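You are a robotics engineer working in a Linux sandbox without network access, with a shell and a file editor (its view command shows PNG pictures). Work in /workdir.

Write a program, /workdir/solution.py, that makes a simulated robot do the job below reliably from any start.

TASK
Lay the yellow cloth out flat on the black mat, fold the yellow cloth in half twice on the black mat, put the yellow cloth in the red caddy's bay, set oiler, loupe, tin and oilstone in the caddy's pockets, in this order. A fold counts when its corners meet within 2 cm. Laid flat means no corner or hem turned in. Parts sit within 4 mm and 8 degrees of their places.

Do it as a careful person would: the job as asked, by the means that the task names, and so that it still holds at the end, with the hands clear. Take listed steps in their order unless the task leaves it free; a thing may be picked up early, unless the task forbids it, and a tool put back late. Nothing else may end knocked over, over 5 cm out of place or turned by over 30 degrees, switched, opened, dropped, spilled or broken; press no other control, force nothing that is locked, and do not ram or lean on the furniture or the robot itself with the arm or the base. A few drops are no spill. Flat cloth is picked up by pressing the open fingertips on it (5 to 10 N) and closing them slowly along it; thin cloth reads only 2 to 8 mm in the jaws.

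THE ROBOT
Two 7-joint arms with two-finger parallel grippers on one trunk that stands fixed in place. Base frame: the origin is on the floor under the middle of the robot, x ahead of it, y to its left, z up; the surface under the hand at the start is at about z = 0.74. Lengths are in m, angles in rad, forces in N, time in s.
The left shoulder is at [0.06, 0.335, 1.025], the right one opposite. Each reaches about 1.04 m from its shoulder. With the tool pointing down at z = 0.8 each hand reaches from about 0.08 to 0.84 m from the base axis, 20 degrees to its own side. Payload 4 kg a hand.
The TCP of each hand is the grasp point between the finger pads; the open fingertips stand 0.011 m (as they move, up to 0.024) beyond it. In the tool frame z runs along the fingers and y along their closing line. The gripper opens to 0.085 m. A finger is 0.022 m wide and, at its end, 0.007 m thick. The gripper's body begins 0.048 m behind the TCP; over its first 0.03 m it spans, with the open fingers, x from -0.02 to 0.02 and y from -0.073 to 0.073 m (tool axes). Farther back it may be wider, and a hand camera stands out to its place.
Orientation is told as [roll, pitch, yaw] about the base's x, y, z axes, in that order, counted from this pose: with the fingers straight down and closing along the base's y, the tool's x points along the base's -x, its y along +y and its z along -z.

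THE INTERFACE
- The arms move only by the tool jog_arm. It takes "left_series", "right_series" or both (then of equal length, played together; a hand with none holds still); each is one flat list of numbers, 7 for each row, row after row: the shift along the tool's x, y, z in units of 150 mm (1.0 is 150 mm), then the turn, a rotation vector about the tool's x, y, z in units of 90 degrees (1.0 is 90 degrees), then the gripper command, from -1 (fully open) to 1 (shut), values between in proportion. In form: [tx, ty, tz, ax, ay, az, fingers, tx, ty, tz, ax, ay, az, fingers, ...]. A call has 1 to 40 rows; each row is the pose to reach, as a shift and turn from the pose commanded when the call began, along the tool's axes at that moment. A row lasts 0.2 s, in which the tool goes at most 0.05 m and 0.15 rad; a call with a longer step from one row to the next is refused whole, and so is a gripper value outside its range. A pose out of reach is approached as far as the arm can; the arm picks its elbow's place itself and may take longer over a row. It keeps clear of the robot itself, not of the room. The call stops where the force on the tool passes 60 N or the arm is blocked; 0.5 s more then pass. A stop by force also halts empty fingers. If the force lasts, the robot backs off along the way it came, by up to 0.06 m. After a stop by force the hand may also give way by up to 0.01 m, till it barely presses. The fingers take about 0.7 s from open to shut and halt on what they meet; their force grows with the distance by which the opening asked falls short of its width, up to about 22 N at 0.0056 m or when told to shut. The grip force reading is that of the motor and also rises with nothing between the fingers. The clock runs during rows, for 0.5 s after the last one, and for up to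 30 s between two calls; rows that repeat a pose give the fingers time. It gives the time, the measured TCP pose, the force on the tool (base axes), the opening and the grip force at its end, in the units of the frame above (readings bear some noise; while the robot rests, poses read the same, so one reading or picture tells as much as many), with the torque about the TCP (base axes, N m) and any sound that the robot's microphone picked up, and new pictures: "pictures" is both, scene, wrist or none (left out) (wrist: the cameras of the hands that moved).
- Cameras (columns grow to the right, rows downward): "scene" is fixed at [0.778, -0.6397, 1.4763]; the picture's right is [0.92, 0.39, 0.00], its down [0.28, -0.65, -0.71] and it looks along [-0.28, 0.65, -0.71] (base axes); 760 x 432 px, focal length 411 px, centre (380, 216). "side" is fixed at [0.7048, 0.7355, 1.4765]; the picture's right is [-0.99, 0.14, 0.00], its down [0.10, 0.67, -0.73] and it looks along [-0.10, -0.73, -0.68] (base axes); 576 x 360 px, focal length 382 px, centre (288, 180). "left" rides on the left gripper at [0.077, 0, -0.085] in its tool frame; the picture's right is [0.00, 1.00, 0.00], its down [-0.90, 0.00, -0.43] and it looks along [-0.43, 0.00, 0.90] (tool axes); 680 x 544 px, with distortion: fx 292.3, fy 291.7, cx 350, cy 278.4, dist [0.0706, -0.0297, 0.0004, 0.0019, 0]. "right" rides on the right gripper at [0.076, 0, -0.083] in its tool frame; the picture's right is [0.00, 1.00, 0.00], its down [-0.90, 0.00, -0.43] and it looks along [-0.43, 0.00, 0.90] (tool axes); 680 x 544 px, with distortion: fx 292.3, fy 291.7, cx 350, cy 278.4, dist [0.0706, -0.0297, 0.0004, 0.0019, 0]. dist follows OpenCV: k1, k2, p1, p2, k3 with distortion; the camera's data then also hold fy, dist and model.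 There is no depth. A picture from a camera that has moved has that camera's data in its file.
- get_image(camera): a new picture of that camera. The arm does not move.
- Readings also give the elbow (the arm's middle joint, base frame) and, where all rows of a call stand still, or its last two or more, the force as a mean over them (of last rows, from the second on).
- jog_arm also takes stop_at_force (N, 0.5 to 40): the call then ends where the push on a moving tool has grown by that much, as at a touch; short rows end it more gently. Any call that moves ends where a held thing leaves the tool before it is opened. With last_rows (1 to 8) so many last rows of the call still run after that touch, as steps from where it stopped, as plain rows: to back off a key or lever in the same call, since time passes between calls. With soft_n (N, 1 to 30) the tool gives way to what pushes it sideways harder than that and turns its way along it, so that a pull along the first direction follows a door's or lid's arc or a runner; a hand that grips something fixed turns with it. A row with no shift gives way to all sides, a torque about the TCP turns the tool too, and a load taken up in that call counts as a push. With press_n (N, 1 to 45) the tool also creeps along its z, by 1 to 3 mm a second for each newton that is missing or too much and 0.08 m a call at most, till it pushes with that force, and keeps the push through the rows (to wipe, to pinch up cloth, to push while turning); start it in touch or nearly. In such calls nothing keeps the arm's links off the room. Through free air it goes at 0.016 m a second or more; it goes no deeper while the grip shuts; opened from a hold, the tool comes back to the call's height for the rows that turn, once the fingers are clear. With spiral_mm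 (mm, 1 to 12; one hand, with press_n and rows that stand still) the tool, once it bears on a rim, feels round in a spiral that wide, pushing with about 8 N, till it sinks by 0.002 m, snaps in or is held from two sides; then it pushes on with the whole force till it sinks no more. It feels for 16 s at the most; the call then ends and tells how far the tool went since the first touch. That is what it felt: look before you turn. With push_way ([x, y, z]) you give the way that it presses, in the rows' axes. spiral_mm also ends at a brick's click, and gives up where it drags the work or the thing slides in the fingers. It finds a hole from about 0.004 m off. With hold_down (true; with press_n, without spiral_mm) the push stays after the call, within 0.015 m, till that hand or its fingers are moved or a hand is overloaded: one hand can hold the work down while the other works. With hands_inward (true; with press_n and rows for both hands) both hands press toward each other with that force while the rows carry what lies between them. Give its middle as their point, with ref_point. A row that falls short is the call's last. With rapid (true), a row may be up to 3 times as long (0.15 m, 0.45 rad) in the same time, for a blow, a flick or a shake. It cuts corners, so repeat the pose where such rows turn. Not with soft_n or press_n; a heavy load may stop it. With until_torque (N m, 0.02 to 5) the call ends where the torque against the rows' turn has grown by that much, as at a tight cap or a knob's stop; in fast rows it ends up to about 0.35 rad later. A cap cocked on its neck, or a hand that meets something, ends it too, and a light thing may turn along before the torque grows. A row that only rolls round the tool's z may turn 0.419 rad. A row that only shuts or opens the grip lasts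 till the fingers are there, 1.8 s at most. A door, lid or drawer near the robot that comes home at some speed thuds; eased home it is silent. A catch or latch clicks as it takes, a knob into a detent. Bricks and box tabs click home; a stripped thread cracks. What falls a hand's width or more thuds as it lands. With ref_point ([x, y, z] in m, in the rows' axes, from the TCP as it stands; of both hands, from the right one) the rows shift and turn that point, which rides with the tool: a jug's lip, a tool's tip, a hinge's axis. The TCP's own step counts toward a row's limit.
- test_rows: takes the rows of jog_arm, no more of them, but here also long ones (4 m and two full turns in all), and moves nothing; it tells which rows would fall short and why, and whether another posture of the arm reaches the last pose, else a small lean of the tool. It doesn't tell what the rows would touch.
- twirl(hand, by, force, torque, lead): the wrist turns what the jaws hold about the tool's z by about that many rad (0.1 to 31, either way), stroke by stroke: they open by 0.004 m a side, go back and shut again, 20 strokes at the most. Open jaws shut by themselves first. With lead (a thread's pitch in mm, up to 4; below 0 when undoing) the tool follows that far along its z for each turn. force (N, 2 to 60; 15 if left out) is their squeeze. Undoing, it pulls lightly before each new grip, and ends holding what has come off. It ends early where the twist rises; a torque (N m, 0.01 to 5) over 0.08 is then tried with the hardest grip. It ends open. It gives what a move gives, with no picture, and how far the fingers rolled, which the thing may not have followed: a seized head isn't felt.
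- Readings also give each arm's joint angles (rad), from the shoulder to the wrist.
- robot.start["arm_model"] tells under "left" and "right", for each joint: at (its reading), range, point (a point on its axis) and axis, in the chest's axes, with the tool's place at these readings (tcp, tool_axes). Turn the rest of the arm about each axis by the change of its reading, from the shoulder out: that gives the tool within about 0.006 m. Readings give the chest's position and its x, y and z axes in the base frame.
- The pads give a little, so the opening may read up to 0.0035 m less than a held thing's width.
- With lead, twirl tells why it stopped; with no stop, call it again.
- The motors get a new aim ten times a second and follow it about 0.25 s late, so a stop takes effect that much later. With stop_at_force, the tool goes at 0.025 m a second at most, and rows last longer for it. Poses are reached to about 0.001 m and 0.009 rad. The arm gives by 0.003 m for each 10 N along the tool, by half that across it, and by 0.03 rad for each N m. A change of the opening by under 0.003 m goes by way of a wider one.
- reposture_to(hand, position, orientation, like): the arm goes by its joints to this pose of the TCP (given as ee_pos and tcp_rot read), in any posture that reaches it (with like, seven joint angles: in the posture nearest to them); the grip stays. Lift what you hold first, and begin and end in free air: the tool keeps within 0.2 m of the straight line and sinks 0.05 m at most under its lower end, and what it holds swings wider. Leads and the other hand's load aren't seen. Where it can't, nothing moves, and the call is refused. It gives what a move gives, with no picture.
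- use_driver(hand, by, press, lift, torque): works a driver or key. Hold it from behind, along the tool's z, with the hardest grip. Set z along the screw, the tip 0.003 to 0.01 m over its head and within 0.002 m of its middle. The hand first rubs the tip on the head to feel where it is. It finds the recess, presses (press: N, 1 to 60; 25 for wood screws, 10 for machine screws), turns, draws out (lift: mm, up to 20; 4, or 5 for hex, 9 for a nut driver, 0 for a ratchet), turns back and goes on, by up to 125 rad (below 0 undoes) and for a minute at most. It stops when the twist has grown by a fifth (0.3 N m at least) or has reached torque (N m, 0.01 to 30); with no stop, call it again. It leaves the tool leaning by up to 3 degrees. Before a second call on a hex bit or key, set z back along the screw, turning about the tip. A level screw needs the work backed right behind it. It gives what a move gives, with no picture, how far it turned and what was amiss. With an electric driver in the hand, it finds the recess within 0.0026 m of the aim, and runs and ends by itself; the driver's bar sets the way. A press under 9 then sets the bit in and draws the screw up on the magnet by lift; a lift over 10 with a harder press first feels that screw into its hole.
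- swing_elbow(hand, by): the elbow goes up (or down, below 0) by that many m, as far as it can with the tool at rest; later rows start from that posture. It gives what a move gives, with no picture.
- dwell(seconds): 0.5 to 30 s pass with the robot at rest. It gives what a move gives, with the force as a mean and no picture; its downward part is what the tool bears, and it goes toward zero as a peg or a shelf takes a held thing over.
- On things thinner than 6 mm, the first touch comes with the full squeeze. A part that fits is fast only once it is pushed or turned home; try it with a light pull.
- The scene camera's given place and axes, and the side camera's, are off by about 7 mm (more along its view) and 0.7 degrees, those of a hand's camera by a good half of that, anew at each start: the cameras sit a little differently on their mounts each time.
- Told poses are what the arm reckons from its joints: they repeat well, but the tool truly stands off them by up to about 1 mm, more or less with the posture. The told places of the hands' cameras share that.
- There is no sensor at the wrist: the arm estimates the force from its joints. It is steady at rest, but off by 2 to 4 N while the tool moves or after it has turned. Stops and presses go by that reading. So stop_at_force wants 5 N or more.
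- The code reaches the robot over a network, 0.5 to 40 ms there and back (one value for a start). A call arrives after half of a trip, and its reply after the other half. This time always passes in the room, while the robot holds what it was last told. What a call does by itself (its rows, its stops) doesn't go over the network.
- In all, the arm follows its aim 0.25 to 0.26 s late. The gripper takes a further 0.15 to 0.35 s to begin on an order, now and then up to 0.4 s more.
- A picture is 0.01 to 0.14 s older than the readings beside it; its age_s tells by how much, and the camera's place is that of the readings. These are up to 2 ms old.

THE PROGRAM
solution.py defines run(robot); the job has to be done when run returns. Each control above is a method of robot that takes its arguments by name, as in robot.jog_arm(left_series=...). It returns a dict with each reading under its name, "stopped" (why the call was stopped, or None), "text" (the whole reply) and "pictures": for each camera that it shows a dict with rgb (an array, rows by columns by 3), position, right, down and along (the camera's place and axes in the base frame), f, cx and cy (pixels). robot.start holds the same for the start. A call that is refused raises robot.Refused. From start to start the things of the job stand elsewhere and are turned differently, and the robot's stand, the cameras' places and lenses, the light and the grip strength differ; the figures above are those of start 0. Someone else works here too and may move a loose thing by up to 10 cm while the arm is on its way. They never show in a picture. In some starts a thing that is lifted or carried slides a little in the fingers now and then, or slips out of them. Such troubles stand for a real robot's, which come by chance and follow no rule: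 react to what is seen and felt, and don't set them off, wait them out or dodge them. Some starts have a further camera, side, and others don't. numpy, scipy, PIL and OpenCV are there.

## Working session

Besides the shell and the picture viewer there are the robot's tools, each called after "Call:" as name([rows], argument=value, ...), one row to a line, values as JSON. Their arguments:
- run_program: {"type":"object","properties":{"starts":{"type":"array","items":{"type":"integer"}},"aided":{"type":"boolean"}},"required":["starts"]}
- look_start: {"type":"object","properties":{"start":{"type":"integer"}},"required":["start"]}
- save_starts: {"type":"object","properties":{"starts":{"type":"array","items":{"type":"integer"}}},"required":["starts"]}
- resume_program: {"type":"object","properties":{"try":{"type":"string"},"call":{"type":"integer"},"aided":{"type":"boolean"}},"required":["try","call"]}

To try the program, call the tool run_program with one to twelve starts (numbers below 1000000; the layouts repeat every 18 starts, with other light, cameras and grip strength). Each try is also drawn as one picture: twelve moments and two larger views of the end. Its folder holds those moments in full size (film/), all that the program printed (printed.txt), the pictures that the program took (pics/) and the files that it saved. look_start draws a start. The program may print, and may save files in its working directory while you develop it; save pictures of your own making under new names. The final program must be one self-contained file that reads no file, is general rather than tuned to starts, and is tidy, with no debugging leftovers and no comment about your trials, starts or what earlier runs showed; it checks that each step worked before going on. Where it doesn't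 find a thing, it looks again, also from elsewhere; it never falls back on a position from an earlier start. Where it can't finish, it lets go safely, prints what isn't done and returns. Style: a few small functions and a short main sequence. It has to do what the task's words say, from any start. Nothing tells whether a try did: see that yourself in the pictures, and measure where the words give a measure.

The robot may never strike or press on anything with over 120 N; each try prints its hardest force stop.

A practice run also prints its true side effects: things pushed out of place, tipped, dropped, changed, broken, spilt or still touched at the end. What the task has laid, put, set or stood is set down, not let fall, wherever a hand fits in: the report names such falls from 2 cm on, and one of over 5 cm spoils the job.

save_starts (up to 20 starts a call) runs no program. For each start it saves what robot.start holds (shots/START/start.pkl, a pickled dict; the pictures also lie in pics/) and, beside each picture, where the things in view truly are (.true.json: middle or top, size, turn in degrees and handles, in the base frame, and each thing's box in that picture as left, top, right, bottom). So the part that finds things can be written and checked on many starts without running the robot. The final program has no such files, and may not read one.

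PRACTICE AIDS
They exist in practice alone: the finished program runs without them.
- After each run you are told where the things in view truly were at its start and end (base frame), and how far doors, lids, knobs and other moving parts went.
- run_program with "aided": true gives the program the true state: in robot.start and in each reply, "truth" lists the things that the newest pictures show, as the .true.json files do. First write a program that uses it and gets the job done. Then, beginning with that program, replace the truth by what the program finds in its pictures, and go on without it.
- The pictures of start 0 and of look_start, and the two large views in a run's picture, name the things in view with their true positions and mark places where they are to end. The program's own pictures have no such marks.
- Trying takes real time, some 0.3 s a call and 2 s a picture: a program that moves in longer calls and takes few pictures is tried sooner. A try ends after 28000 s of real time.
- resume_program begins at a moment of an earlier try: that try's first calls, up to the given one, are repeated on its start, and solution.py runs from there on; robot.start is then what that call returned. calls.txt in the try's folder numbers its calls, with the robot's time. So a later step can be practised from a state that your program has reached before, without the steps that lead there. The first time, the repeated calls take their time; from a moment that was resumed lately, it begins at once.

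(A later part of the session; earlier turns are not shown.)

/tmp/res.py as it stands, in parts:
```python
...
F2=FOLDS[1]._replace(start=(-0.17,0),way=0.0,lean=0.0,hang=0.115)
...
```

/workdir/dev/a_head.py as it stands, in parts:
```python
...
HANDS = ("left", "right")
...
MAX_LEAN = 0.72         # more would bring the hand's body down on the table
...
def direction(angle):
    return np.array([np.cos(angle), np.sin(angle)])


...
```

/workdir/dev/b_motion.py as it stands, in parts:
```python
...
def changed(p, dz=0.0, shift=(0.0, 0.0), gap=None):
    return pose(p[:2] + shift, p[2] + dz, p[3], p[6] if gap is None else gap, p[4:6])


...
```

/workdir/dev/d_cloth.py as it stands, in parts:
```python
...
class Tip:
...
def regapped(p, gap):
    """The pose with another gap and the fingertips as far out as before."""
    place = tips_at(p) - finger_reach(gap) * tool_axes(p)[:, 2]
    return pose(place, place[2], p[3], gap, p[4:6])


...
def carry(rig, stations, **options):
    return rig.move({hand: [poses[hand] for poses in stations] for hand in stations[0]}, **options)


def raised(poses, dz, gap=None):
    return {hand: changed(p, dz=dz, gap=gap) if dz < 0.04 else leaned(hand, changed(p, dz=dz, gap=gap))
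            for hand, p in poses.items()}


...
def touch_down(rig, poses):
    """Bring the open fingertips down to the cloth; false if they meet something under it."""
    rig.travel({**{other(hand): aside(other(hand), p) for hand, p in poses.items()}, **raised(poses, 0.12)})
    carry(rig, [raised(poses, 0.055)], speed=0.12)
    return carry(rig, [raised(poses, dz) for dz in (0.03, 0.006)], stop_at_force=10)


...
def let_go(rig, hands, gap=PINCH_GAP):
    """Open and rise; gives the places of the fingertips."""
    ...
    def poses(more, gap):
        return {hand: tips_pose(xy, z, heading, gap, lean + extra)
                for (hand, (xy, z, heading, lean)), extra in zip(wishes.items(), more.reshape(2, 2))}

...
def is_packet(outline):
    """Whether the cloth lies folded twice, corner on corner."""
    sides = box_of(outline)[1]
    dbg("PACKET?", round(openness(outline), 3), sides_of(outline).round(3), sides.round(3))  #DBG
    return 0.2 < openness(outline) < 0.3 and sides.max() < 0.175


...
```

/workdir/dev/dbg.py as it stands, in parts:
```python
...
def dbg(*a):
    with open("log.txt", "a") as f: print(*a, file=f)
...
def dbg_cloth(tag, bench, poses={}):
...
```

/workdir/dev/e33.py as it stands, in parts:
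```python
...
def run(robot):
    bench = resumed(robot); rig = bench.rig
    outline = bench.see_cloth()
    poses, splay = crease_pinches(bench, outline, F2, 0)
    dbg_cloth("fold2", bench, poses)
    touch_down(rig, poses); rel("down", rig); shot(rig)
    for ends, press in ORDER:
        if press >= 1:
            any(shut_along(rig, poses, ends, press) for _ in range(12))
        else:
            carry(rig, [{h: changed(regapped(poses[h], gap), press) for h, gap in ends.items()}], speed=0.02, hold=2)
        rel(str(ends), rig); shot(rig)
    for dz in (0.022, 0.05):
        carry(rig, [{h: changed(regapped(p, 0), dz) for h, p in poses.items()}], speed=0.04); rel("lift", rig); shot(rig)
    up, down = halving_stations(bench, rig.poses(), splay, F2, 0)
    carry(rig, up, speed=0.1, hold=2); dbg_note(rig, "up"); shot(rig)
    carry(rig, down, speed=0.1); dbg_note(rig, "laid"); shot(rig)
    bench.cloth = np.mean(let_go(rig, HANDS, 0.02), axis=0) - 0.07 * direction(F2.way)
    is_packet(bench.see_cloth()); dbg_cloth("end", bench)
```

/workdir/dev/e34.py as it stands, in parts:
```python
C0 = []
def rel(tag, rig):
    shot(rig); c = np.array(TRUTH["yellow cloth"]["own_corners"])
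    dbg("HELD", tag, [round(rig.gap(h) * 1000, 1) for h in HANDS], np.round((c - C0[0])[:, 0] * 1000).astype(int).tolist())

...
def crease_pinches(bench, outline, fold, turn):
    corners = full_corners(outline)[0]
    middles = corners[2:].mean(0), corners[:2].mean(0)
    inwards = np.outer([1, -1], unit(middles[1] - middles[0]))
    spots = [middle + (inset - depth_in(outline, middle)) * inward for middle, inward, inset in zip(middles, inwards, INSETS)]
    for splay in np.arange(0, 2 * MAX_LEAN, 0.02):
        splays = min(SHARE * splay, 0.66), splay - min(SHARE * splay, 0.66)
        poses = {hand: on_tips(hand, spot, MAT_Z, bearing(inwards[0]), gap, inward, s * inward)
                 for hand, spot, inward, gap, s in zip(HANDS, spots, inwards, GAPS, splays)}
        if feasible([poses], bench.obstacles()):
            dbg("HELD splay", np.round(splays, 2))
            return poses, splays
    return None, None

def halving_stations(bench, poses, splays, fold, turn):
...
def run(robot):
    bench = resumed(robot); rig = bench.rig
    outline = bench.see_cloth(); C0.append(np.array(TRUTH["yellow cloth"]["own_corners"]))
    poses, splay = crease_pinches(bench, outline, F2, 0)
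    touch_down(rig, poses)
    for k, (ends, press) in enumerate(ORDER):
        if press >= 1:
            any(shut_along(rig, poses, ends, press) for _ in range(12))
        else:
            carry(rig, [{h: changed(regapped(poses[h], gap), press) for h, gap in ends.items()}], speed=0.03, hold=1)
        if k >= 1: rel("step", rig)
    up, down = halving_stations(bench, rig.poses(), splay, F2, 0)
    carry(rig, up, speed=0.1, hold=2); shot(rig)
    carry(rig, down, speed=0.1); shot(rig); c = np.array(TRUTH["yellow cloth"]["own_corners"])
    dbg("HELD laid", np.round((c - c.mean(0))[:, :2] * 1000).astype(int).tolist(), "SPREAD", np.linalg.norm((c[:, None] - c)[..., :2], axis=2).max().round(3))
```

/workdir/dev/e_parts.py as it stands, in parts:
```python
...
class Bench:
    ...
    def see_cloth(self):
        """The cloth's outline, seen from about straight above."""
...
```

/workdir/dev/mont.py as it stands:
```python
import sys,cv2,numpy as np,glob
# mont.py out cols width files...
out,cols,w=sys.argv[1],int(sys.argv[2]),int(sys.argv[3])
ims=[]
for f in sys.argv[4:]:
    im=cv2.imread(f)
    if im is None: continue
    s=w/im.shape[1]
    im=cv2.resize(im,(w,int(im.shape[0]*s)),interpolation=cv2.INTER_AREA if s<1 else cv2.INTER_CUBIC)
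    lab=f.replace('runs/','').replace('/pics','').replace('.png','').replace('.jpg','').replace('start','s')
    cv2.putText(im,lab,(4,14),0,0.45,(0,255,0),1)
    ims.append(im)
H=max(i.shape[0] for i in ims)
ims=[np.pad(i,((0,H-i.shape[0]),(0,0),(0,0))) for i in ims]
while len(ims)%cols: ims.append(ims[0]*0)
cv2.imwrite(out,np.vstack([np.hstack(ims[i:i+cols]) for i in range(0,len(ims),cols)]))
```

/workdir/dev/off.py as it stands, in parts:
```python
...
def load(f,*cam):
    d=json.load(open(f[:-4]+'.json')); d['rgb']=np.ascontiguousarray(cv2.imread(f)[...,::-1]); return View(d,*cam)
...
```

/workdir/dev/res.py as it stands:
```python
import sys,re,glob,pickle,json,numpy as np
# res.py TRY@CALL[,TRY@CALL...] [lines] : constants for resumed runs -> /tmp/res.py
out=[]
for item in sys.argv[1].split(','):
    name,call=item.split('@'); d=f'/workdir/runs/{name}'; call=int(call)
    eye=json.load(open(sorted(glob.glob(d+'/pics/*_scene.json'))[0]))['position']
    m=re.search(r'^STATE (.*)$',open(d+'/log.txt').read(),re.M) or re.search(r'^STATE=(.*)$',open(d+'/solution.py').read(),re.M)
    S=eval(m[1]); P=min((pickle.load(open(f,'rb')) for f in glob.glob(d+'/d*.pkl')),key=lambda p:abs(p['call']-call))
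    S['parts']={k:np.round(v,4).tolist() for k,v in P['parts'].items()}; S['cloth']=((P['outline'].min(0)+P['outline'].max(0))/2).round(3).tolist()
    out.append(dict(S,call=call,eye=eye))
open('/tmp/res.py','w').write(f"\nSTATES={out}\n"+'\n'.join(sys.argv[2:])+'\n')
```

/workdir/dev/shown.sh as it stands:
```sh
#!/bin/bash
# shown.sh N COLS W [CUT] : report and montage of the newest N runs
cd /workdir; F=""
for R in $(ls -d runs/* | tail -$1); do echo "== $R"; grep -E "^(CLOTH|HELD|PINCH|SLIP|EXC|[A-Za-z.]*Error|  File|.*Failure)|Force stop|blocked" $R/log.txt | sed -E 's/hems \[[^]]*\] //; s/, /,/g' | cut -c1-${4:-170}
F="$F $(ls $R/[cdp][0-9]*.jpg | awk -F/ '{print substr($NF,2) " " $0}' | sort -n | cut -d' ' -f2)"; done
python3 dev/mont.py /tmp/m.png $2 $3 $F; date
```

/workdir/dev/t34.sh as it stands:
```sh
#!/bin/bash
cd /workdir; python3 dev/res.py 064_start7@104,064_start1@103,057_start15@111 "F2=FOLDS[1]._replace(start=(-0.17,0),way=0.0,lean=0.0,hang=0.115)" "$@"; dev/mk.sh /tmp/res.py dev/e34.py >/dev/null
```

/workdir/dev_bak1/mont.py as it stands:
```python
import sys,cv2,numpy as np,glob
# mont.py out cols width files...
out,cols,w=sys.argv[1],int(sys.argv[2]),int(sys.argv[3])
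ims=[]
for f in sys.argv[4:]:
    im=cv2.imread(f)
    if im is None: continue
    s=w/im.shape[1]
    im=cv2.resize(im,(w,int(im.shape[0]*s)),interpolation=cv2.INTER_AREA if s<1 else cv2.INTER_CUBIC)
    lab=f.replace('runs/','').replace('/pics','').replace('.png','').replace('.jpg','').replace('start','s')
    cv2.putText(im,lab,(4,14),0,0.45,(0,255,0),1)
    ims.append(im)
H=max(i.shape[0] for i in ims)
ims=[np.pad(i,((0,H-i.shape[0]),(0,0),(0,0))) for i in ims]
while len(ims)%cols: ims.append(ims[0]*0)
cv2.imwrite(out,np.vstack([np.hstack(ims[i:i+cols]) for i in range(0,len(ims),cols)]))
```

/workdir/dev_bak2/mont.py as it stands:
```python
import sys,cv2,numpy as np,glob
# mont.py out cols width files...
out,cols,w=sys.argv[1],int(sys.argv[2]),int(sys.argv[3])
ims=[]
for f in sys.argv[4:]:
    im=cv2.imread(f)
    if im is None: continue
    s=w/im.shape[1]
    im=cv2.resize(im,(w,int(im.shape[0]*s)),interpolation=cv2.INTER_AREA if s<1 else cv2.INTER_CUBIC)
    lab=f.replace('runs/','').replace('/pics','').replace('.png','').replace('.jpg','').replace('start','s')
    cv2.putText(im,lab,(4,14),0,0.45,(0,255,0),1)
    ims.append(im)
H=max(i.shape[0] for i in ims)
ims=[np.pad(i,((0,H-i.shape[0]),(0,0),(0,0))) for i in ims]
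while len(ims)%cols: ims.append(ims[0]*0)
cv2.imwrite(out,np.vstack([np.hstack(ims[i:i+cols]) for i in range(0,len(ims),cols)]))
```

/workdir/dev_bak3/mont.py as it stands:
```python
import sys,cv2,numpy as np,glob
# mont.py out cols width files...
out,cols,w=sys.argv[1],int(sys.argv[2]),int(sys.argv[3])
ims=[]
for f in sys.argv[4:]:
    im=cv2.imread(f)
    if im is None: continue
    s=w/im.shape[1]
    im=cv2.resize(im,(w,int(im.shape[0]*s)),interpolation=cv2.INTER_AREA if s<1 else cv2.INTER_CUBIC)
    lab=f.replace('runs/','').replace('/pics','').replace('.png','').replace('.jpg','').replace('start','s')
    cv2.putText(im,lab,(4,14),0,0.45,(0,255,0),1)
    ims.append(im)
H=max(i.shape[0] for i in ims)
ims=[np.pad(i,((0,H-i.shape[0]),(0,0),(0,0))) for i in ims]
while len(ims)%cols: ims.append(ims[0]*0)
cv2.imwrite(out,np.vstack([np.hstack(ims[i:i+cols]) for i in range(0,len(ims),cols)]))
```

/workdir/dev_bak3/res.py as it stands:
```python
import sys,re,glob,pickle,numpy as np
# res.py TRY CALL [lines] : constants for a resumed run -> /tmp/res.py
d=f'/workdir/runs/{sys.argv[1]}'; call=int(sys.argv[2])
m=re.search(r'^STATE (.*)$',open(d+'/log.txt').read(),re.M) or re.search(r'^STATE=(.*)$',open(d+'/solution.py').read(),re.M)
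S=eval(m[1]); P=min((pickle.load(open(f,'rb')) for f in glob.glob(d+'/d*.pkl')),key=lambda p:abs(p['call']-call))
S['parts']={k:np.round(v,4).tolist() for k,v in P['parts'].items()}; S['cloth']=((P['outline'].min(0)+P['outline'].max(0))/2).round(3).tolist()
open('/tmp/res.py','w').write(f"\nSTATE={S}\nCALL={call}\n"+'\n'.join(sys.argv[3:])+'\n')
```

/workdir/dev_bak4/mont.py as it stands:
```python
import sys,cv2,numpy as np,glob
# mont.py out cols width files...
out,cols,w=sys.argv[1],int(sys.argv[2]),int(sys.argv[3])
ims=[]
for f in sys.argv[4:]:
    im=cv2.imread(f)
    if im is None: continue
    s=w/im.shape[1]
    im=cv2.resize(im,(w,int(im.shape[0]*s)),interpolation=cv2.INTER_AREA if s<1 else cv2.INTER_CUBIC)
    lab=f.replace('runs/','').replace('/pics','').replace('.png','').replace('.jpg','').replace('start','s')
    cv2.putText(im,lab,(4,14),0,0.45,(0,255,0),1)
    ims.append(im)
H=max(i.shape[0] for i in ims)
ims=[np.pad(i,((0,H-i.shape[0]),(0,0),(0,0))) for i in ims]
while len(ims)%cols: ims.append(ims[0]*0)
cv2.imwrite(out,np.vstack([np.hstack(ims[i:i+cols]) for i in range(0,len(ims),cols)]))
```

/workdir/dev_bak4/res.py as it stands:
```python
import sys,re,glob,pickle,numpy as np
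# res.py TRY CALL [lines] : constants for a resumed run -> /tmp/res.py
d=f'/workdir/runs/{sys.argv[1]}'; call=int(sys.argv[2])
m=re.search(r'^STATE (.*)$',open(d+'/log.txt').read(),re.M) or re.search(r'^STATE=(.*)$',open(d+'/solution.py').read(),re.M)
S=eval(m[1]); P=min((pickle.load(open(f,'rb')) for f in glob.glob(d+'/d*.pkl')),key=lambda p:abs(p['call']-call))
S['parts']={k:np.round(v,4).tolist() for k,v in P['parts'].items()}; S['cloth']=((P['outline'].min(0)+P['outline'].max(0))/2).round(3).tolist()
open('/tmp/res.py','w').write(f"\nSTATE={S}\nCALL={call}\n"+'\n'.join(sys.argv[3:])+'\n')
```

View /tmp/m.png

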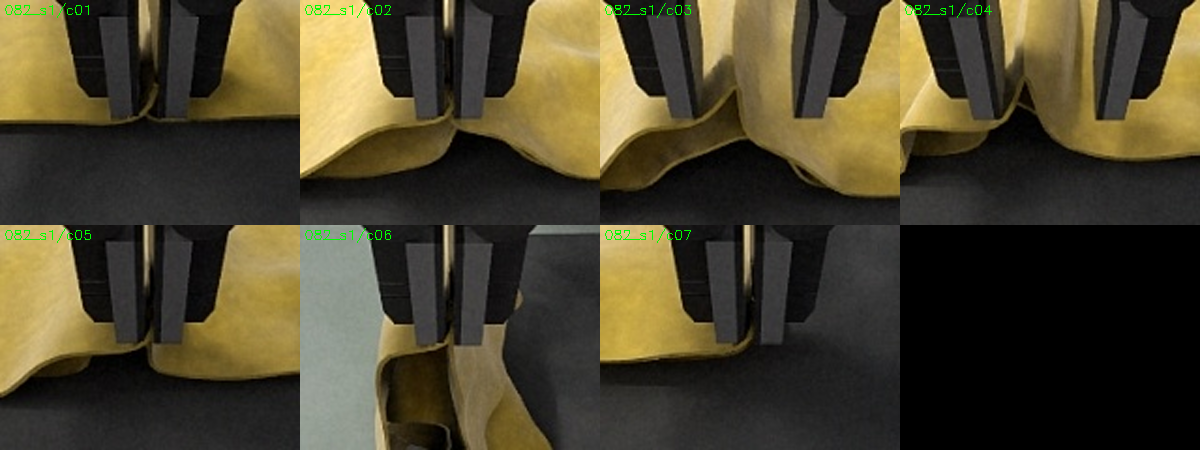

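```bash
cd /workdir; python3 - <<'EOF'
s=open('dev/e34.py').read()
s=s.replace("    for splay in np.arange(0, 2 * MAX_LEAN","    GAPS = np.array(SEGS) * np.linalg.norm(corners[1] - corners[0]) / 18 + MORE\n    for splay in np.arange(0, 2 * MAX_LEAN")
s=s.replace("""    up, down = halving""","""    carry(rig, [{h: changed(regapped(poses[h], 0), 0.012 + 0.008 * (max(SEGS) - n)) for h, n in zip(HANDS, SEGS)}], speed=0.04); rel("lift", rig)
    up, down = halving""")
s+="""    bench.cloth = np.mean(let_go(rig, HANDS, 0.02), axis=0) - 0.07 * direction(F2.way)
    is_packet(bench.see_cloth()); dbg_cloth("end", bench)
"""
open('dev/e34.py','w').write(s)
EOF
dev/t34.sh "SHARE=0.5; INSETS=(0.013,0.013); SEGS=(2,4); MORE=0.01" "ORDER=[({'left':0},9),({'right':0.045},9),({'right':0.02},9),({'right':0},9)]"
```

```text
(no output)
```

Call:
resume_program(try="064_start1", call=103, aided=true)

```text
start 1: the program ran to its end; ended at 285 s after 23 calls; force stops 0; side effects: none; picture: runs/083_start1/film.png
truly, at the start (base frame, m): yellow cloth middle [0.387, -0.197, 0.756], its own corners [[0.313, -0.264, 0.741], [0.369, -0.156, 0.741], [0.421, -0.118, 0.762], [0.328, -0.276, 0.744]], 25% lying open; black mat top [0.67, 0.095, 0.743], turned -90.0 degrees; red caddy's bay top [0.732, -0.26, 0.744], turned -90.0 degrees; black loupe middle [0.413, -0.075, 0.76], turned -11.0 degrees; small oiler middle [0.525, -0.432, 0.799], turned 89.0 degrees; marking blue tin middle [0.468, -0.208, 0.756], turned -169.0 degrees; orange oilstone middle [0.483, -0.337, 0.752], turned 46.0 degrees; red caddy middle [0.7, -0.26, 0.755], turned -90.0 degrees; blue plug middle [0.682, -0.483, 0.751], turned -90.0 degrees; blue lead middle [0.562, -0.525,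 0.746]; blue plug middle [0.682, -0.567, 0.751], turned -90.0 degrees; yellow plug middle [0.682, -0.633, 0.751], turned -90.0 degrees; yellow lead middle [0.562, -0.675, 0.746]
truly, at the end (base frame, m): yellow cloth middle [0.619, 0.066, 0.748], its own corners [[0.535, 0.017, 0.745], [0.558, -0.009, 0.744], [0.559, -0.014, 0.744], [0.575, -0.01, 0.744]], 28% lying open; black mat top [0.67, 0.095, 0.743], turned -90.0 degrees; red caddy's bay top [0.732, -0.26, 0.744], turned -90.0 degrees; black loupe middle [0.413, -0.075, 0.76], turned -11.0 degrees; small oiler middle [0.525, -0.432, 0.799], turned 89.0 degrees; marking blue tin middle [0.468, -0.208, 0.756], turned -169.0 degrees; orange oilstone middle [0.483, -0.337, 0.752], turned 46.0 degrees; red caddy middle [0.7, -0.26, 0.755], turned -90.0 degrees; blue lead middle [0.562, -0.525, 0.746]; blue plug middle [0.682, -0.483, 0.751], turned -90.0 degrees; blue plug middle [0.682, -0.567, 0.751], turned -90.0 degrees
```

Call:
resume_program(try="064_start7", call=104, aided=true)

```text
start 7: the program ran to its end; ended at 296 s after 23 calls; force stops 0; side effects: none; picture: runs/084_start7/film.png
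truly, at the start (base frame, m): yellow cloth middle [0.344, -0.173, 0.757], its own corners [[0.271, -0.233, 0.741], [0.3, -0.135, 0.741], [0.358, -0.042, 0.741], [0.314, -0.217, 0.742]], 26% lying open; black mat top [0.67, 0.145, 0.743], turned -90.0 degrees; red caddy's bay top [0.732, -0.21, 0.744], turned -90.0 degrees; black loupe middle [0.477, -0.125, 0.76], turned -107.0 degrees; small oiler middle [0.412, -0.244, 0.799], turned 134.0 degrees; marking blue tin middle [0.389, 0.031, 0.756], turned 131.0 degrees; orange oilstone middle [0.525, -0.311, 0.752], turned 108.0 degrees; blue lead middle [0.562, -0.475, 0.746]; red caddy middle [0.7, -0.21, 0.755], turned -90.0 degrees; blue plug middle [0.682, -0.433, 0.751], turned -90.0 degrees; blue plug middle [0.682, -0.517, 0.751], turned -90.0 degrees; yellow plug middle [0.682, -0.583, 0.751], turned -90.0 degrees; yellow lead middle [0.562, -0.625, 0.746]; yellow plug middle [0.682, -0.667, 0.751], turned -90.0 degrees
truly, at the end (base frame, m): yellow cloth middle [0.618, 0.107, 0.749], its own corners [[0.534, 0.049, 0.745], [0.549, 0.035, 0.752], [0.573, 0.028, 0.751], [0.557, 0.045, 0.745]], 28% lying open; black mat top [0.67, 0.145, 0.743], turned -90.0 degrees; red caddy's bay top [0.732, -0.21, 0.744], turned -90.0 degrees; black loupe middle [0.477, -0.125, 0.76], turned -107.0 degrees; small oiler middle [0.412, -0.244, 0.799], turned 134.0 degrees; marking blue tin middle [0.389, 0.031, 0.756], turned 131.0 degrees; orange oilstone middle [0.525, -0.311, 0.752], turned 108.0 degrees; red caddy middle [0.7, -0.21, 0.755], turned -90.0 degrees; blue lead middle [0.562, -0.475, 0.746]; blue plug middle [0.682, -0.433, 0.751], turned -90.0 degrees; blue plug middle [0.682, -0.517, 0.751], turned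 -90.0 degrees
```

```bash
cd /workdir; dev/shown.sh 2 7 260 200
```

```text
== runs/083_start1
HELD splay [0.36 0.36]
HELD step [2.7,44.9] [-3,11,13,-16]
HELD step [2.7,19.1] [-4,21,26,-25]
HELD step [2.7,3.9] [-4,27,34,-24]
HELD lift [2.7,3.9] [-8,27,33,-28]
HELD laid [[-21,21],[1,-5],[2,-10],[19,-6]] SPREAD 0.048
CLOTH end [[0.535,0.017,0.745],[0.558,-0.009,0.744],[0.559,-0.014,0.744],[0.575,-0.01,0.744]] 0.28 0.768 spread 0.048 #126
== runs/084_start7
HELD splay [0.4 0.4]
HELD step [3.2,44.9] [18,19,-14,-11]
HELD step [3.2,19.6] [25,29,-36,-25]
HELD step [3.2,6.4] [24,32,-48,-32]
HELD lift [3.2,3.6] [21,29,-59,-38]
HELD laid [[-19,10],[-4,-4],[19,-12],[3,6]] SPREAD 0.043
CLOTH end [[0.534,0.049,0.745],[0.549,0.035,0.752],[0.573,0.028,0.751],[0.557,0.045,0.745]] 0.28 0.771 spread 0.044 #127
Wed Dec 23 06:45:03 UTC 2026
```

View /tmp/m.png

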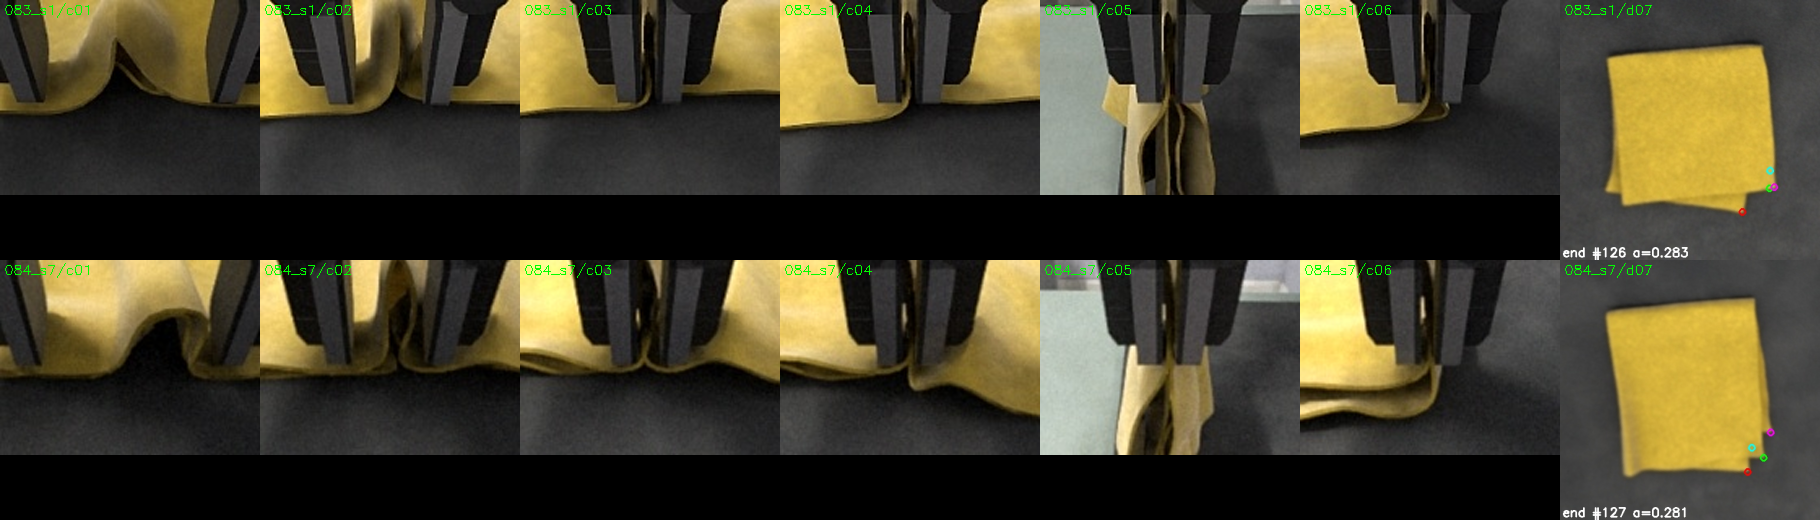

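```bash
cd /workdir; sed -i 's/hang=0.115/hang=0.125/' dev/t34.sh; dev/t34.sh "SHARE=0.9; INSETS=(0.018,0.012); SEGS=(2,2); MORE=0.009" "ORDER=[({'left':0},9),({'right':0.02},9),({'right':0.01},9),({'right':0},9)]"
```

```text
(no output)
```

Call:
resume_program(try="064_start1", call=103, aided=true)

```text
start 1: the program ran to its end; ended at 276 s after 24 calls; force stops 0; side effects: none; picture: runs/085_start1/film.png
truly, at the start (base frame, m): yellow cloth middle [0.387, -0.197, 0.756], its own corners [[0.313, -0.264, 0.741], [0.369, -0.156, 0.741], [0.421, -0.118, 0.762], [0.328, -0.276, 0.744]], 25% lying open; black mat top [0.67, 0.095, 0.743], turned -90.0 degrees; red caddy's bay top [0.732, -0.26, 0.744], turned -90.0 degrees; black loupe middle [0.413, -0.075, 0.76], turned -11.0 degrees; small oiler middle [0.525, -0.432, 0.799], turned 89.0 degrees; marking blue tin middle [0.468, -0.208, 0.756], turned -169.0 degrees; orange oilstone middle [0.483, -0.337, 0.752], turned 46.0 degrees; red caddy middle [0.7, -0.26, 0.755], turned -90.0 degrees; blue plug middle [0.682, -0.483, 0.751], turned -90.0 degrees; blue lead middle [0.562, -0.525, 0.746]; blue plug middle [0.682, -0.567, 0.751], turned -90.0 degrees; yellow plug middle [0.682, -0.633, 0.751], turned -90.0 degrees; yellow lead middle [0.562, -0.675, 0.746]
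truly, at the end (base frame, m): yellow cloth middle [0.609, 0.08, 0.748], its own corners [[0.524, 0.036, 0.747], [0.522, 0.038, 0.749], [0.541, 0.005, 0.746], [0.552, 0.01, 0.744]], 28% lying open; black mat top [0.67, 0.095, 0.743], turned -90.0 degrees; red caddy's bay top [0.732, -0.26, 0.744], turned -90.0 degrees; black loupe middle [0.413, -0.075, 0.76], turned -11.0 degrees; small oiler middle [0.525, -0.432, 0.799], turned 89.0 degrees; marking blue tin middle [0.468, -0.208, 0.756], turned -169.0 degrees; orange oilstone middle [0.483, -0.337, 0.752], turned 46.0 degrees; red caddy middle [0.7, -0.26, 0.755], turned -90.0 degrees; blue lead middle [0.562, -0.525, 0.746]; blue plug middle [0.682, -0.483, 0.751], turned -90.0 degrees; blue plug middle [0.682, -0.567, 0.751], turned -90.0 degrees
```

```bash
cd /workdir; dev/t34.sh "SHARE=0.5; INSETS=(0.013,0.028); SEGS=(2,2); MORE=0.009" "ORDER=[({'left':0},9),({'right':0.02},9),({'right':0.01},9),({'right':0},9)]"
```

```text
(no output)
```

Call:
resume_program(try="064_start1", call=103, aided=true)

```text
start 1: the program ran to its end; ended at 279 s after 23 calls; force stops 0; side effects: none; picture: runs/086_start1/film.png
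truly, at the start (base frame, m): yellow cloth middle [0.387, -0.197, 0.756], its own corners [[0.313, -0.264, 0.741], [0.369, -0.156, 0.741], [0.421, -0.118, 0.762], [0.328, -0.276, 0.744]], 25% lying open; black mat top [0.67, 0.095, 0.743], turned -90.0 degrees; red caddy's bay top [0.732, -0.26, 0.744], turned -90.0 degrees; black loupe middle [0.413, -0.075, 0.76], turned -11.0 degrees; small oiler middle [0.525, -0.432, 0.799], turned 89.0 degrees; marking blue tin middle [0.468, -0.208, 0.756], turned -169.0 degrees; orange oilstone middle [0.483, -0.337, 0.752], turned 46.0 degrees; red caddy middle [0.7, -0.26, 0.755], turned -90.0 degrees; blue plug middle [0.682, -0.483, 0.751], turned -90.0 degrees; blue lead middle [0.562, -0.525, 0.746]; blue plug middle [0.682, -0.567, 0.751], turned -90.0 degrees; yellow plug middle [0.682, -0.633, 0.751], turned -90.0 degrees; yellow lead middle [0.562, -0.675, 0.746]
truly, at the end (base frame, m): yellow cloth middle [0.606, 0.068, 0.748], its own corners [[0.516, 0.032, 0.744], [0.512, 0.039, 0.744], [0.54, -0.011, 0.747], [0.555, -0.01, 0.744]], 30% lying open; black mat top [0.67, 0.095, 0.743], turned -90.0 degrees; red caddy's bay top [0.732, -0.26, 0.744], turned -90.0 degrees; black loupe middle [0.413, -0.075, 0.76], turned -11.0 degrees; small oiler middle [0.525, -0.432, 0.799], turned 89.0 degrees; marking blue tin middle [0.468, -0.208, 0.756], turned -169.0 degrees; orange oilstone middle [0.483, -0.337, 0.752], turned 46.0 degrees; red caddy middle [0.7, -0.26, 0.755], turned -90.0 degrees; blue lead middle [0.562, -0.525, 0.746]; blue plug middle [0.682, -0.483, 0.751], turned -90.0 degrees; blue plug middle [0.682, -0.567, 0.751], turned -90.0 degrees
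```

```bash
cd /workdir; dev/shown.sh 2 7 260 200
```

```text
== runs/085_start1
HELD splay [0.61 0.07]
HELD step [2.7,19.1] [-5,7,14,-9]
HELD step [2.7,10.1] [-3,7,18,-13]
HELD step [2.7,2.3] [-3,5,18,-15]
HELD lift [2.7,2.3] [-7,1,14,-19]
HELD laid [[-11,14],[-13,16],[6,-17],[17,-12]] SPREAD 0.041
CLOTH end [[0.524,0.036,0.747],[0.522,0.038,0.749],[0.541,0.005,0.746],[0.552,0.01,0.744]] 0.28 0.77 spread 0.041 #127
== runs/086_start1
HELD splay [0.4 0.4]
HELD step [2.7,19.1] [-10,9,9,-10]
HELD step [2.7,10.1] [-15,13,13,-14]
HELD step [2.7,4.7] [-15,16,16,-15]
HELD lift [2.7,3.5] [-17,15,14,-19]
HELD laid [[-15,19],[-20,26],[10,-23],[24,-23]] SPREAD 0.066
CLOTH end [[0.516,0.032,0.744],[0.512,0.039,0.744],[0.54,-0.011,0.747],[0.555,-0.01,0.744]] 0.3 0.768 spread 0.065 #126
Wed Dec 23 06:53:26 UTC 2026
```

View /tmp/m.png

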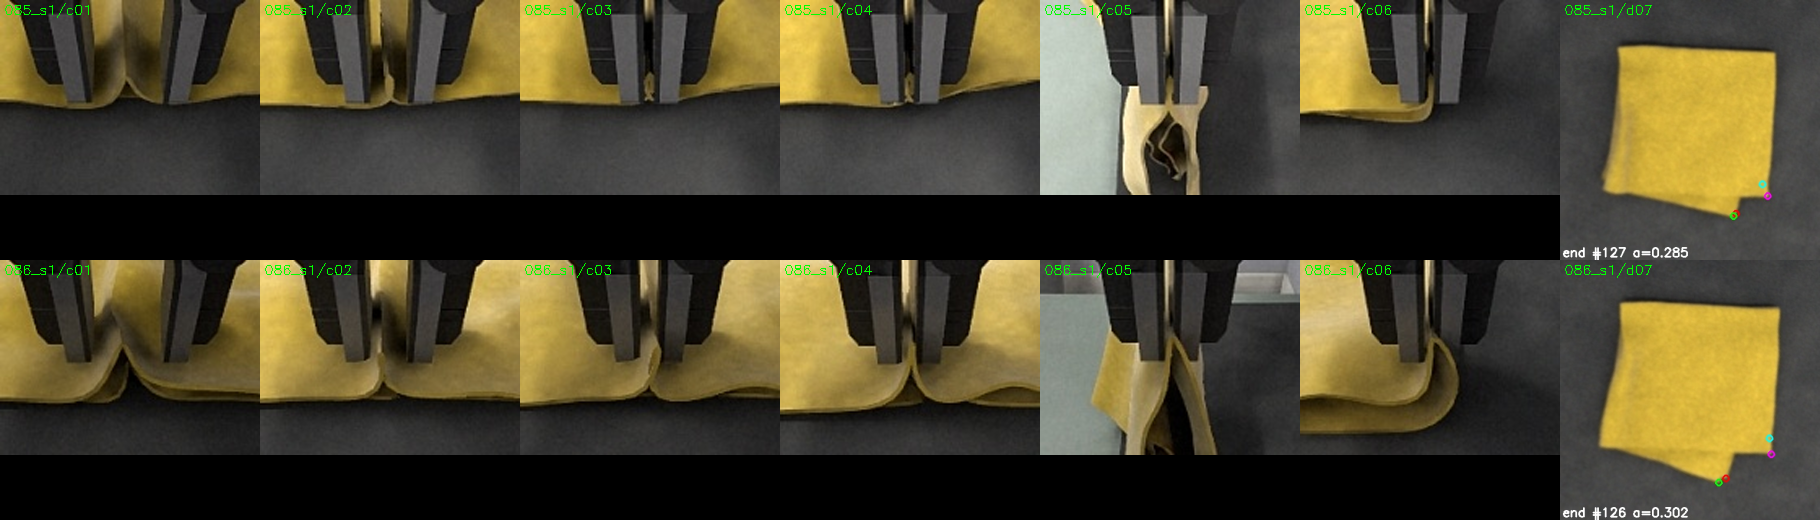

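```bash
cd /workdir; python3 - <<'EOF'
s=open('dev/e34.py').read()
a=s.index("    carry(rig, [{h: changed(regapped(poses[h], 0), 0.012"); b=s.index("c = np.array(TRUTH[\"yellow cloth\"][\"own_corners\"])\n    dbg(\"HELD laid")
s=s[:a]+'''    if FAST:
        carry(rig, up + down, speed=FAST)
    else:
        for st in [raised(rig.poses(), 0.012)], [raised(rig.poses(), 0.039)], up[:1], up[1:2], up[2:]:
            carry(rig, st, speed=0.1); rel("lift", rig)
        carry(rig, down, speed=0.1)
    rel("laid", rig); '''+s[b:]
s=s.replace("    touch_down(rig, poses)\n","    up, down = ([{h: changed(p, gap=HOLD[h == 'right']) for h, p in st.items()} for st in part] for part in halving_stations(bench, poses, splay, F2, 0))\n    touch_down(rig, poses)\n")
s=s.replace("if k >= 1: rel","if k >= 1 and not FAST: rel")
s=s.replace("for h in HANDS], np.round((c - C0","for h in HANDS], rig.state['right_grasp_force'], np.round((c - C0")
open('dev/e34.py','w').write(s)
EOF
dev/t34.sh "SHARE=0.5; INSETS=(0.013,0.022); SEGS=(2,2); MORE=0.009; FAST=0; HOLD=(0,0.004)" "ORDER=[({'left':0},9),({'right':0.004},9)]"
```

```text
(no output)
```

Call:
resume_program(try="064_start1", call=103, aided=true)

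```text
start 1: the program ran to its end; ended at 279 s after 25 calls; force stops 0; side effects: none; picture: runs/087_start1/film.png
truly, at the start (base frame, m): yellow cloth middle [0.387, -0.197, 0.756], its own corners [[0.313, -0.264, 0.741], [0.369, -0.156, 0.741], [0.421, -0.118, 0.762], [0.328, -0.276, 0.744]], 25% lying open; black mat top [0.67, 0.095, 0.743], turned -90.0 degrees; red caddy's bay top [0.732, -0.26, 0.744], turned -90.0 degrees; black loupe middle [0.413, -0.075, 0.76], turned -11.0 degrees; small oiler middle [0.525, -0.432, 0.799], turned 89.0 degrees; marking blue tin middle [0.468, -0.208, 0.756], turned -169.0 degrees; orange oilstone middle [0.483, -0.337, 0.752], turned 46.0 degrees; red caddy middle [0.7, -0.26, 0.755], turned -90.0 degrees; blue plug middle [0.682, -0.483, 0.751], turned -90.0 degrees; blue lead middle [0.562, -0.525, 0.746]; blue plug middle [0.682, -0.567, 0.751], turned -90.0 degrees; yellow plug middle [0.682, -0.633, 0.751], turned -90.0 degrees; yellow lead middle [0.562, -0.675, 0.746]
truly, at the end (base frame, m): yellow cloth middle [0.602, 0.077, 0.75], its own corners [[0.547, 0.059, 0.744], [0.541, 0.066, 0.744], [0.544, -0.007, 0.744], [0.581, -0.001, 0.744]], 31% lying open; black mat top [0.67, 0.095, 0.743], turned -90.0 degrees; red caddy's bay top [0.732, -0.26, 0.744], turned -90.0 degrees; black loupe middle [0.413, -0.075, 0.76], turned -11.0 degrees; small oiler middle [0.525, -0.432, 0.799], turned 89.0 degrees; marking blue tin middle [0.468, -0.208, 0.756], turned -169.0 degrees; orange oilstone middle [0.483, -0.337, 0.752], turned 46.0 degrees; red caddy middle [0.7, -0.26, 0.755], turned -90.0 degrees; blue lead middle [0.562, -0.525, 0.746]; blue plug middle [0.682,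 -0.483, 0.751], turned -90.0 degrees; blue plug middle [0.682, -0.567, 0.751], turned -90.0 degrees
```

```bash
cd /workdir; dev/t34.sh "SHARE=0.5; INSETS=(0.013,0.022); SEGS=(2,2); MORE=0.009; FAST=0.2; HOLD=(0,0)" "ORDER=[({'left':0},9),({'right':0},9)]"
```

```text
(no output)
```

Call:
resume_program(try="064_start1", call=103, aided=true)

```text
start 1: the program ran to its end; ended at 272 s after 15 calls; force stops 0; side effects: none; picture: runs/088_start1/film.png
truly, at the start (base frame, m): yellow cloth middle [0.387, -0.197, 0.756], its own corners [[0.313, -0.264, 0.741], [0.369, -0.156, 0.741], [0.421, -0.118, 0.762], [0.328, -0.276, 0.744]], 25% lying open; black mat top [0.67, 0.095, 0.743], turned -90.0 degrees; red caddy's bay top [0.732, -0.26, 0.744], turned -90.0 degrees; black loupe middle [0.413, -0.075, 0.76], turned -11.0 degrees; small oiler middle [0.525, -0.432, 0.799], turned 89.0 degrees; marking blue tin middle [0.468, -0.208, 0.756], turned -169.0 degrees; orange oilstone middle [0.483, -0.337, 0.752], turned 46.0 degrees; red caddy middle [0.7, -0.26, 0.755], turned -90.0 degrees; blue plug middle [0.682, -0.483, 0.751], turned -90.0 degrees; blue lead middle [0.562, -0.525, 0.746]; blue plug middle [0.682, -0.567, 0.751], turned -90.0 degrees; yellow plug middle [0.682, -0.633, 0.751], turned -90.0 degrees; yellow lead middle [0.562, -0.675, 0.746]
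truly, at the end (base frame, m): yellow cloth middle [0.603, 0.072, 0.749], its own corners [[0.543, 0.032, 0.744], [0.536, 0.043, 0.744], [0.537, 0.0, 0.745], [0.553, -0.005, 0.744]], 28% lying open; black mat top [0.67, 0.095, 0.743], turned -90.0 degrees; red caddy's bay top [0.732, -0.26, 0.744], turned -90.0 degrees; black loupe middle [0.413, -0.075, 0.76], turned -11.0 degrees; small oiler middle [0.525, -0.432, 0.799], turned 89.0 degrees; marking blue tin middle [0.468, -0.208, 0.756], turned -169.0 degrees; orange oilstone middle [0.483, -0.337, 0.752], turned 46.0 degrees; red caddy middle [0.7, -0.26, 0.755], turned -90.0 degrees; blue lead middle [0.562, -0.525, 0.746]; blue plug middle [0.682, -0.483, 0.751], turned -90.0 degrees; blue plug middle [0.682, -0.567, 0.751], turned -90.0 degrees
```

```bash
cd /workdir; dev/shown.sh 2 5 260 200
```

```text
== runs/087_start1
HELD splay [0.38 0.38]
HELD step [3.5,10.9] 20.2 [-21,19,17,-23]
HELD lift [3.5,10.9] 20.2 [-22,17,16,-25]
HELD lift [3.5,10.9] 20.6 [-31,26,28,-39]
HELD lift [3.5,10.9] 20.3 [-70,62,63,-82]
HELD lift [3.5,10.9] 20.2 [-112,108,138,-134]
HELD lift [3.5,10.9] 19.8 [-231,41,4,-266]
HELD laid [3.5,10.9] 20.1 [-234,39,45,-193]
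HELD laid [[-6,30],[-12,37],[-9,-36],[28,-30]] SPREAD 0.078
CLOTH end [[0.547,0.059,0.744],[0.541,0.066,0.744],[0.544,-0.007,0.744],[0.581,-0.001,0.744]] 0.31 0.779 spread 0.078 #128
== runs/088_start1
HELD splay [0.38 0.38]
HELD laid [3.1,2.3] 31.5 [-237,35,38,-221]
HELD laid [[1,15],[-6,25],[-6,-17],[10,-23]] SPREAD 0.051
CLOTH end [[0.543,0.032,0.744],[0.536,0.043,0.744],[0.537,0.0,0.745],[0.553,-0.005,0.744]] 0.28 0.769 spread 0.051 #118
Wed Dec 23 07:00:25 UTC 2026
```

View /tmp/m.png

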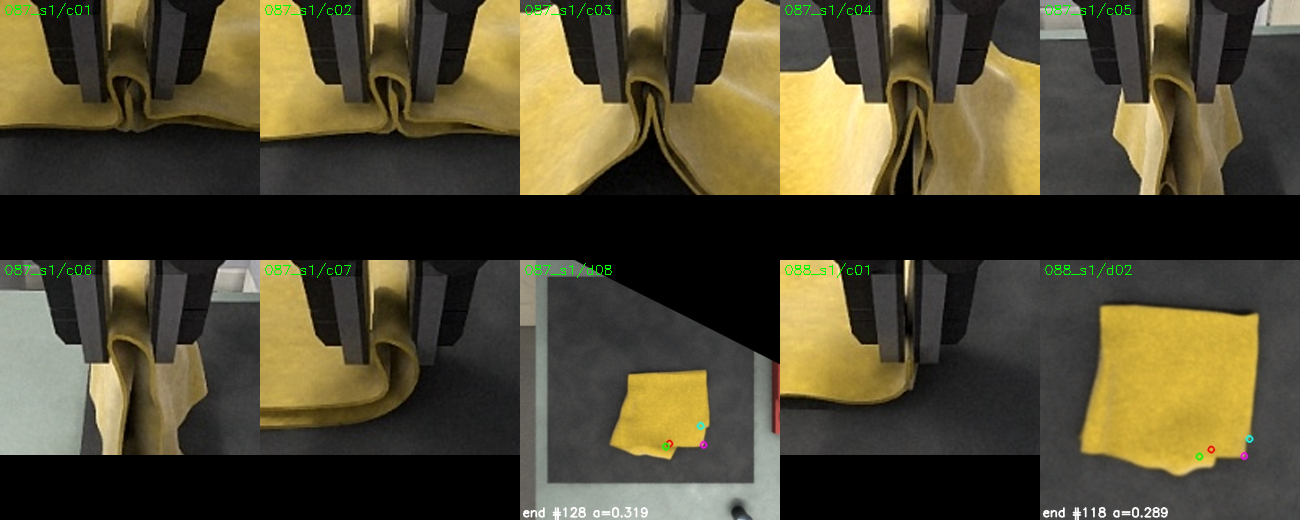

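```bash
cd /workdir; F=""; for d in runs/0[3-6]*; do if grep -q "def end_pinches" $d/solution.py && grep -q "^CLOTH fold2" $d/log.txt; then n=$(grep -n "^CLOTH" $d/log.txt | grep -n "fold2" | head -1 | cut -d: -f1); l=$(grep "^CLOTH" $d/log.txt | sed -n "$((n+1))p" | sed -E 's/hems \[[^]]*\] //; s/, /,/g'); echo "${d#runs/} $l" | cut -c1-150; c=$(echo $l | sed 's/.*#//'); f=$(python3 -c "
import pickle,glob
for f in sorted(glob.glob('$d/d*.pkl')):
    if str(pickle.load(open(f,'rb'))['call'])=='$c': print(f[:-3]+'jpg'); break"); F="$F $f"; fi; done; python3 dev/mont.py /tmp/m.png 8 230 $F
```

```text
049_start1 CLOTH stow [[0.627,0.064,0.745],[0.482,0.205,0.744],[0.626,0.048,0.751],[0.624,0.056,0.745]] 0.29 0.769 spread 0.213 #117
049_start2 CLOTH stow [[0.64,0.053,0.744],[0.643,0.059,0.745],[0.634,0.062,0.754],[0.642,0.051,0.771]] 0.27 0.776 spread 0.014 #141
049_start3 CLOTH stow [[0.703,0.024,0.756],[0.562,0.177,0.775],[0.695,0.03,0.745],[0.682,0.018,0.749]] 0.28 0.778 spread 0.208 #181
052_start1 CLOTH end [[0.608,0.049,0.744],[0.585,0.023,0.751],[0.626,0.021,0.744],[0.6,0.038,0.744]] 0.29 0.773 spread 0.041 #122
056_start15 CLOTH bad [[0.777,0.105,0.745],[0.518,0.13,0.749],[0.499,0.117,0.745],[0.767,0.11,0.762]] 0.5 0.762 spread 0.278 #114
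057_start15 CLOTH bad [[0.778,0.104,0.744],[0.504,0.116,0.747],[0.501,0.111,0.747],[0.767,0.107,0.76]] 0.5 0.76 spread 0.277 #121
058_start15 CLOTH end [[0.597,0.093,0.744],[0.578,0.081,0.752],[0.6,0.076,0.75],[0.592,0.093,0.747]] 0.28 0.764 spread 0.023 #149
060_start15 CLOTH end [[0.651,0.111,0.744],[0.516,0.272,0.745],[0.669,0.102,0.767],[0.643,0.106,0.747]] 0.3 0.776 spread 0.229 #142
061_start15 CLOTH end [[0.63,0.096,0.744],[0.624,0.1,0.768],[0.634,0.09,0.786],[0.617,0.092,0.749]] 0.25 0.786 spread 0.017 #140
062_start15 
063_start15 CLOTH end [[0.543,0.09,0.75],[0.542,0.103,0.745],[0.535,0.094,0.746],[0.528,0.094,0.765]] 0.27 0.765 spread 0.017 #131
```

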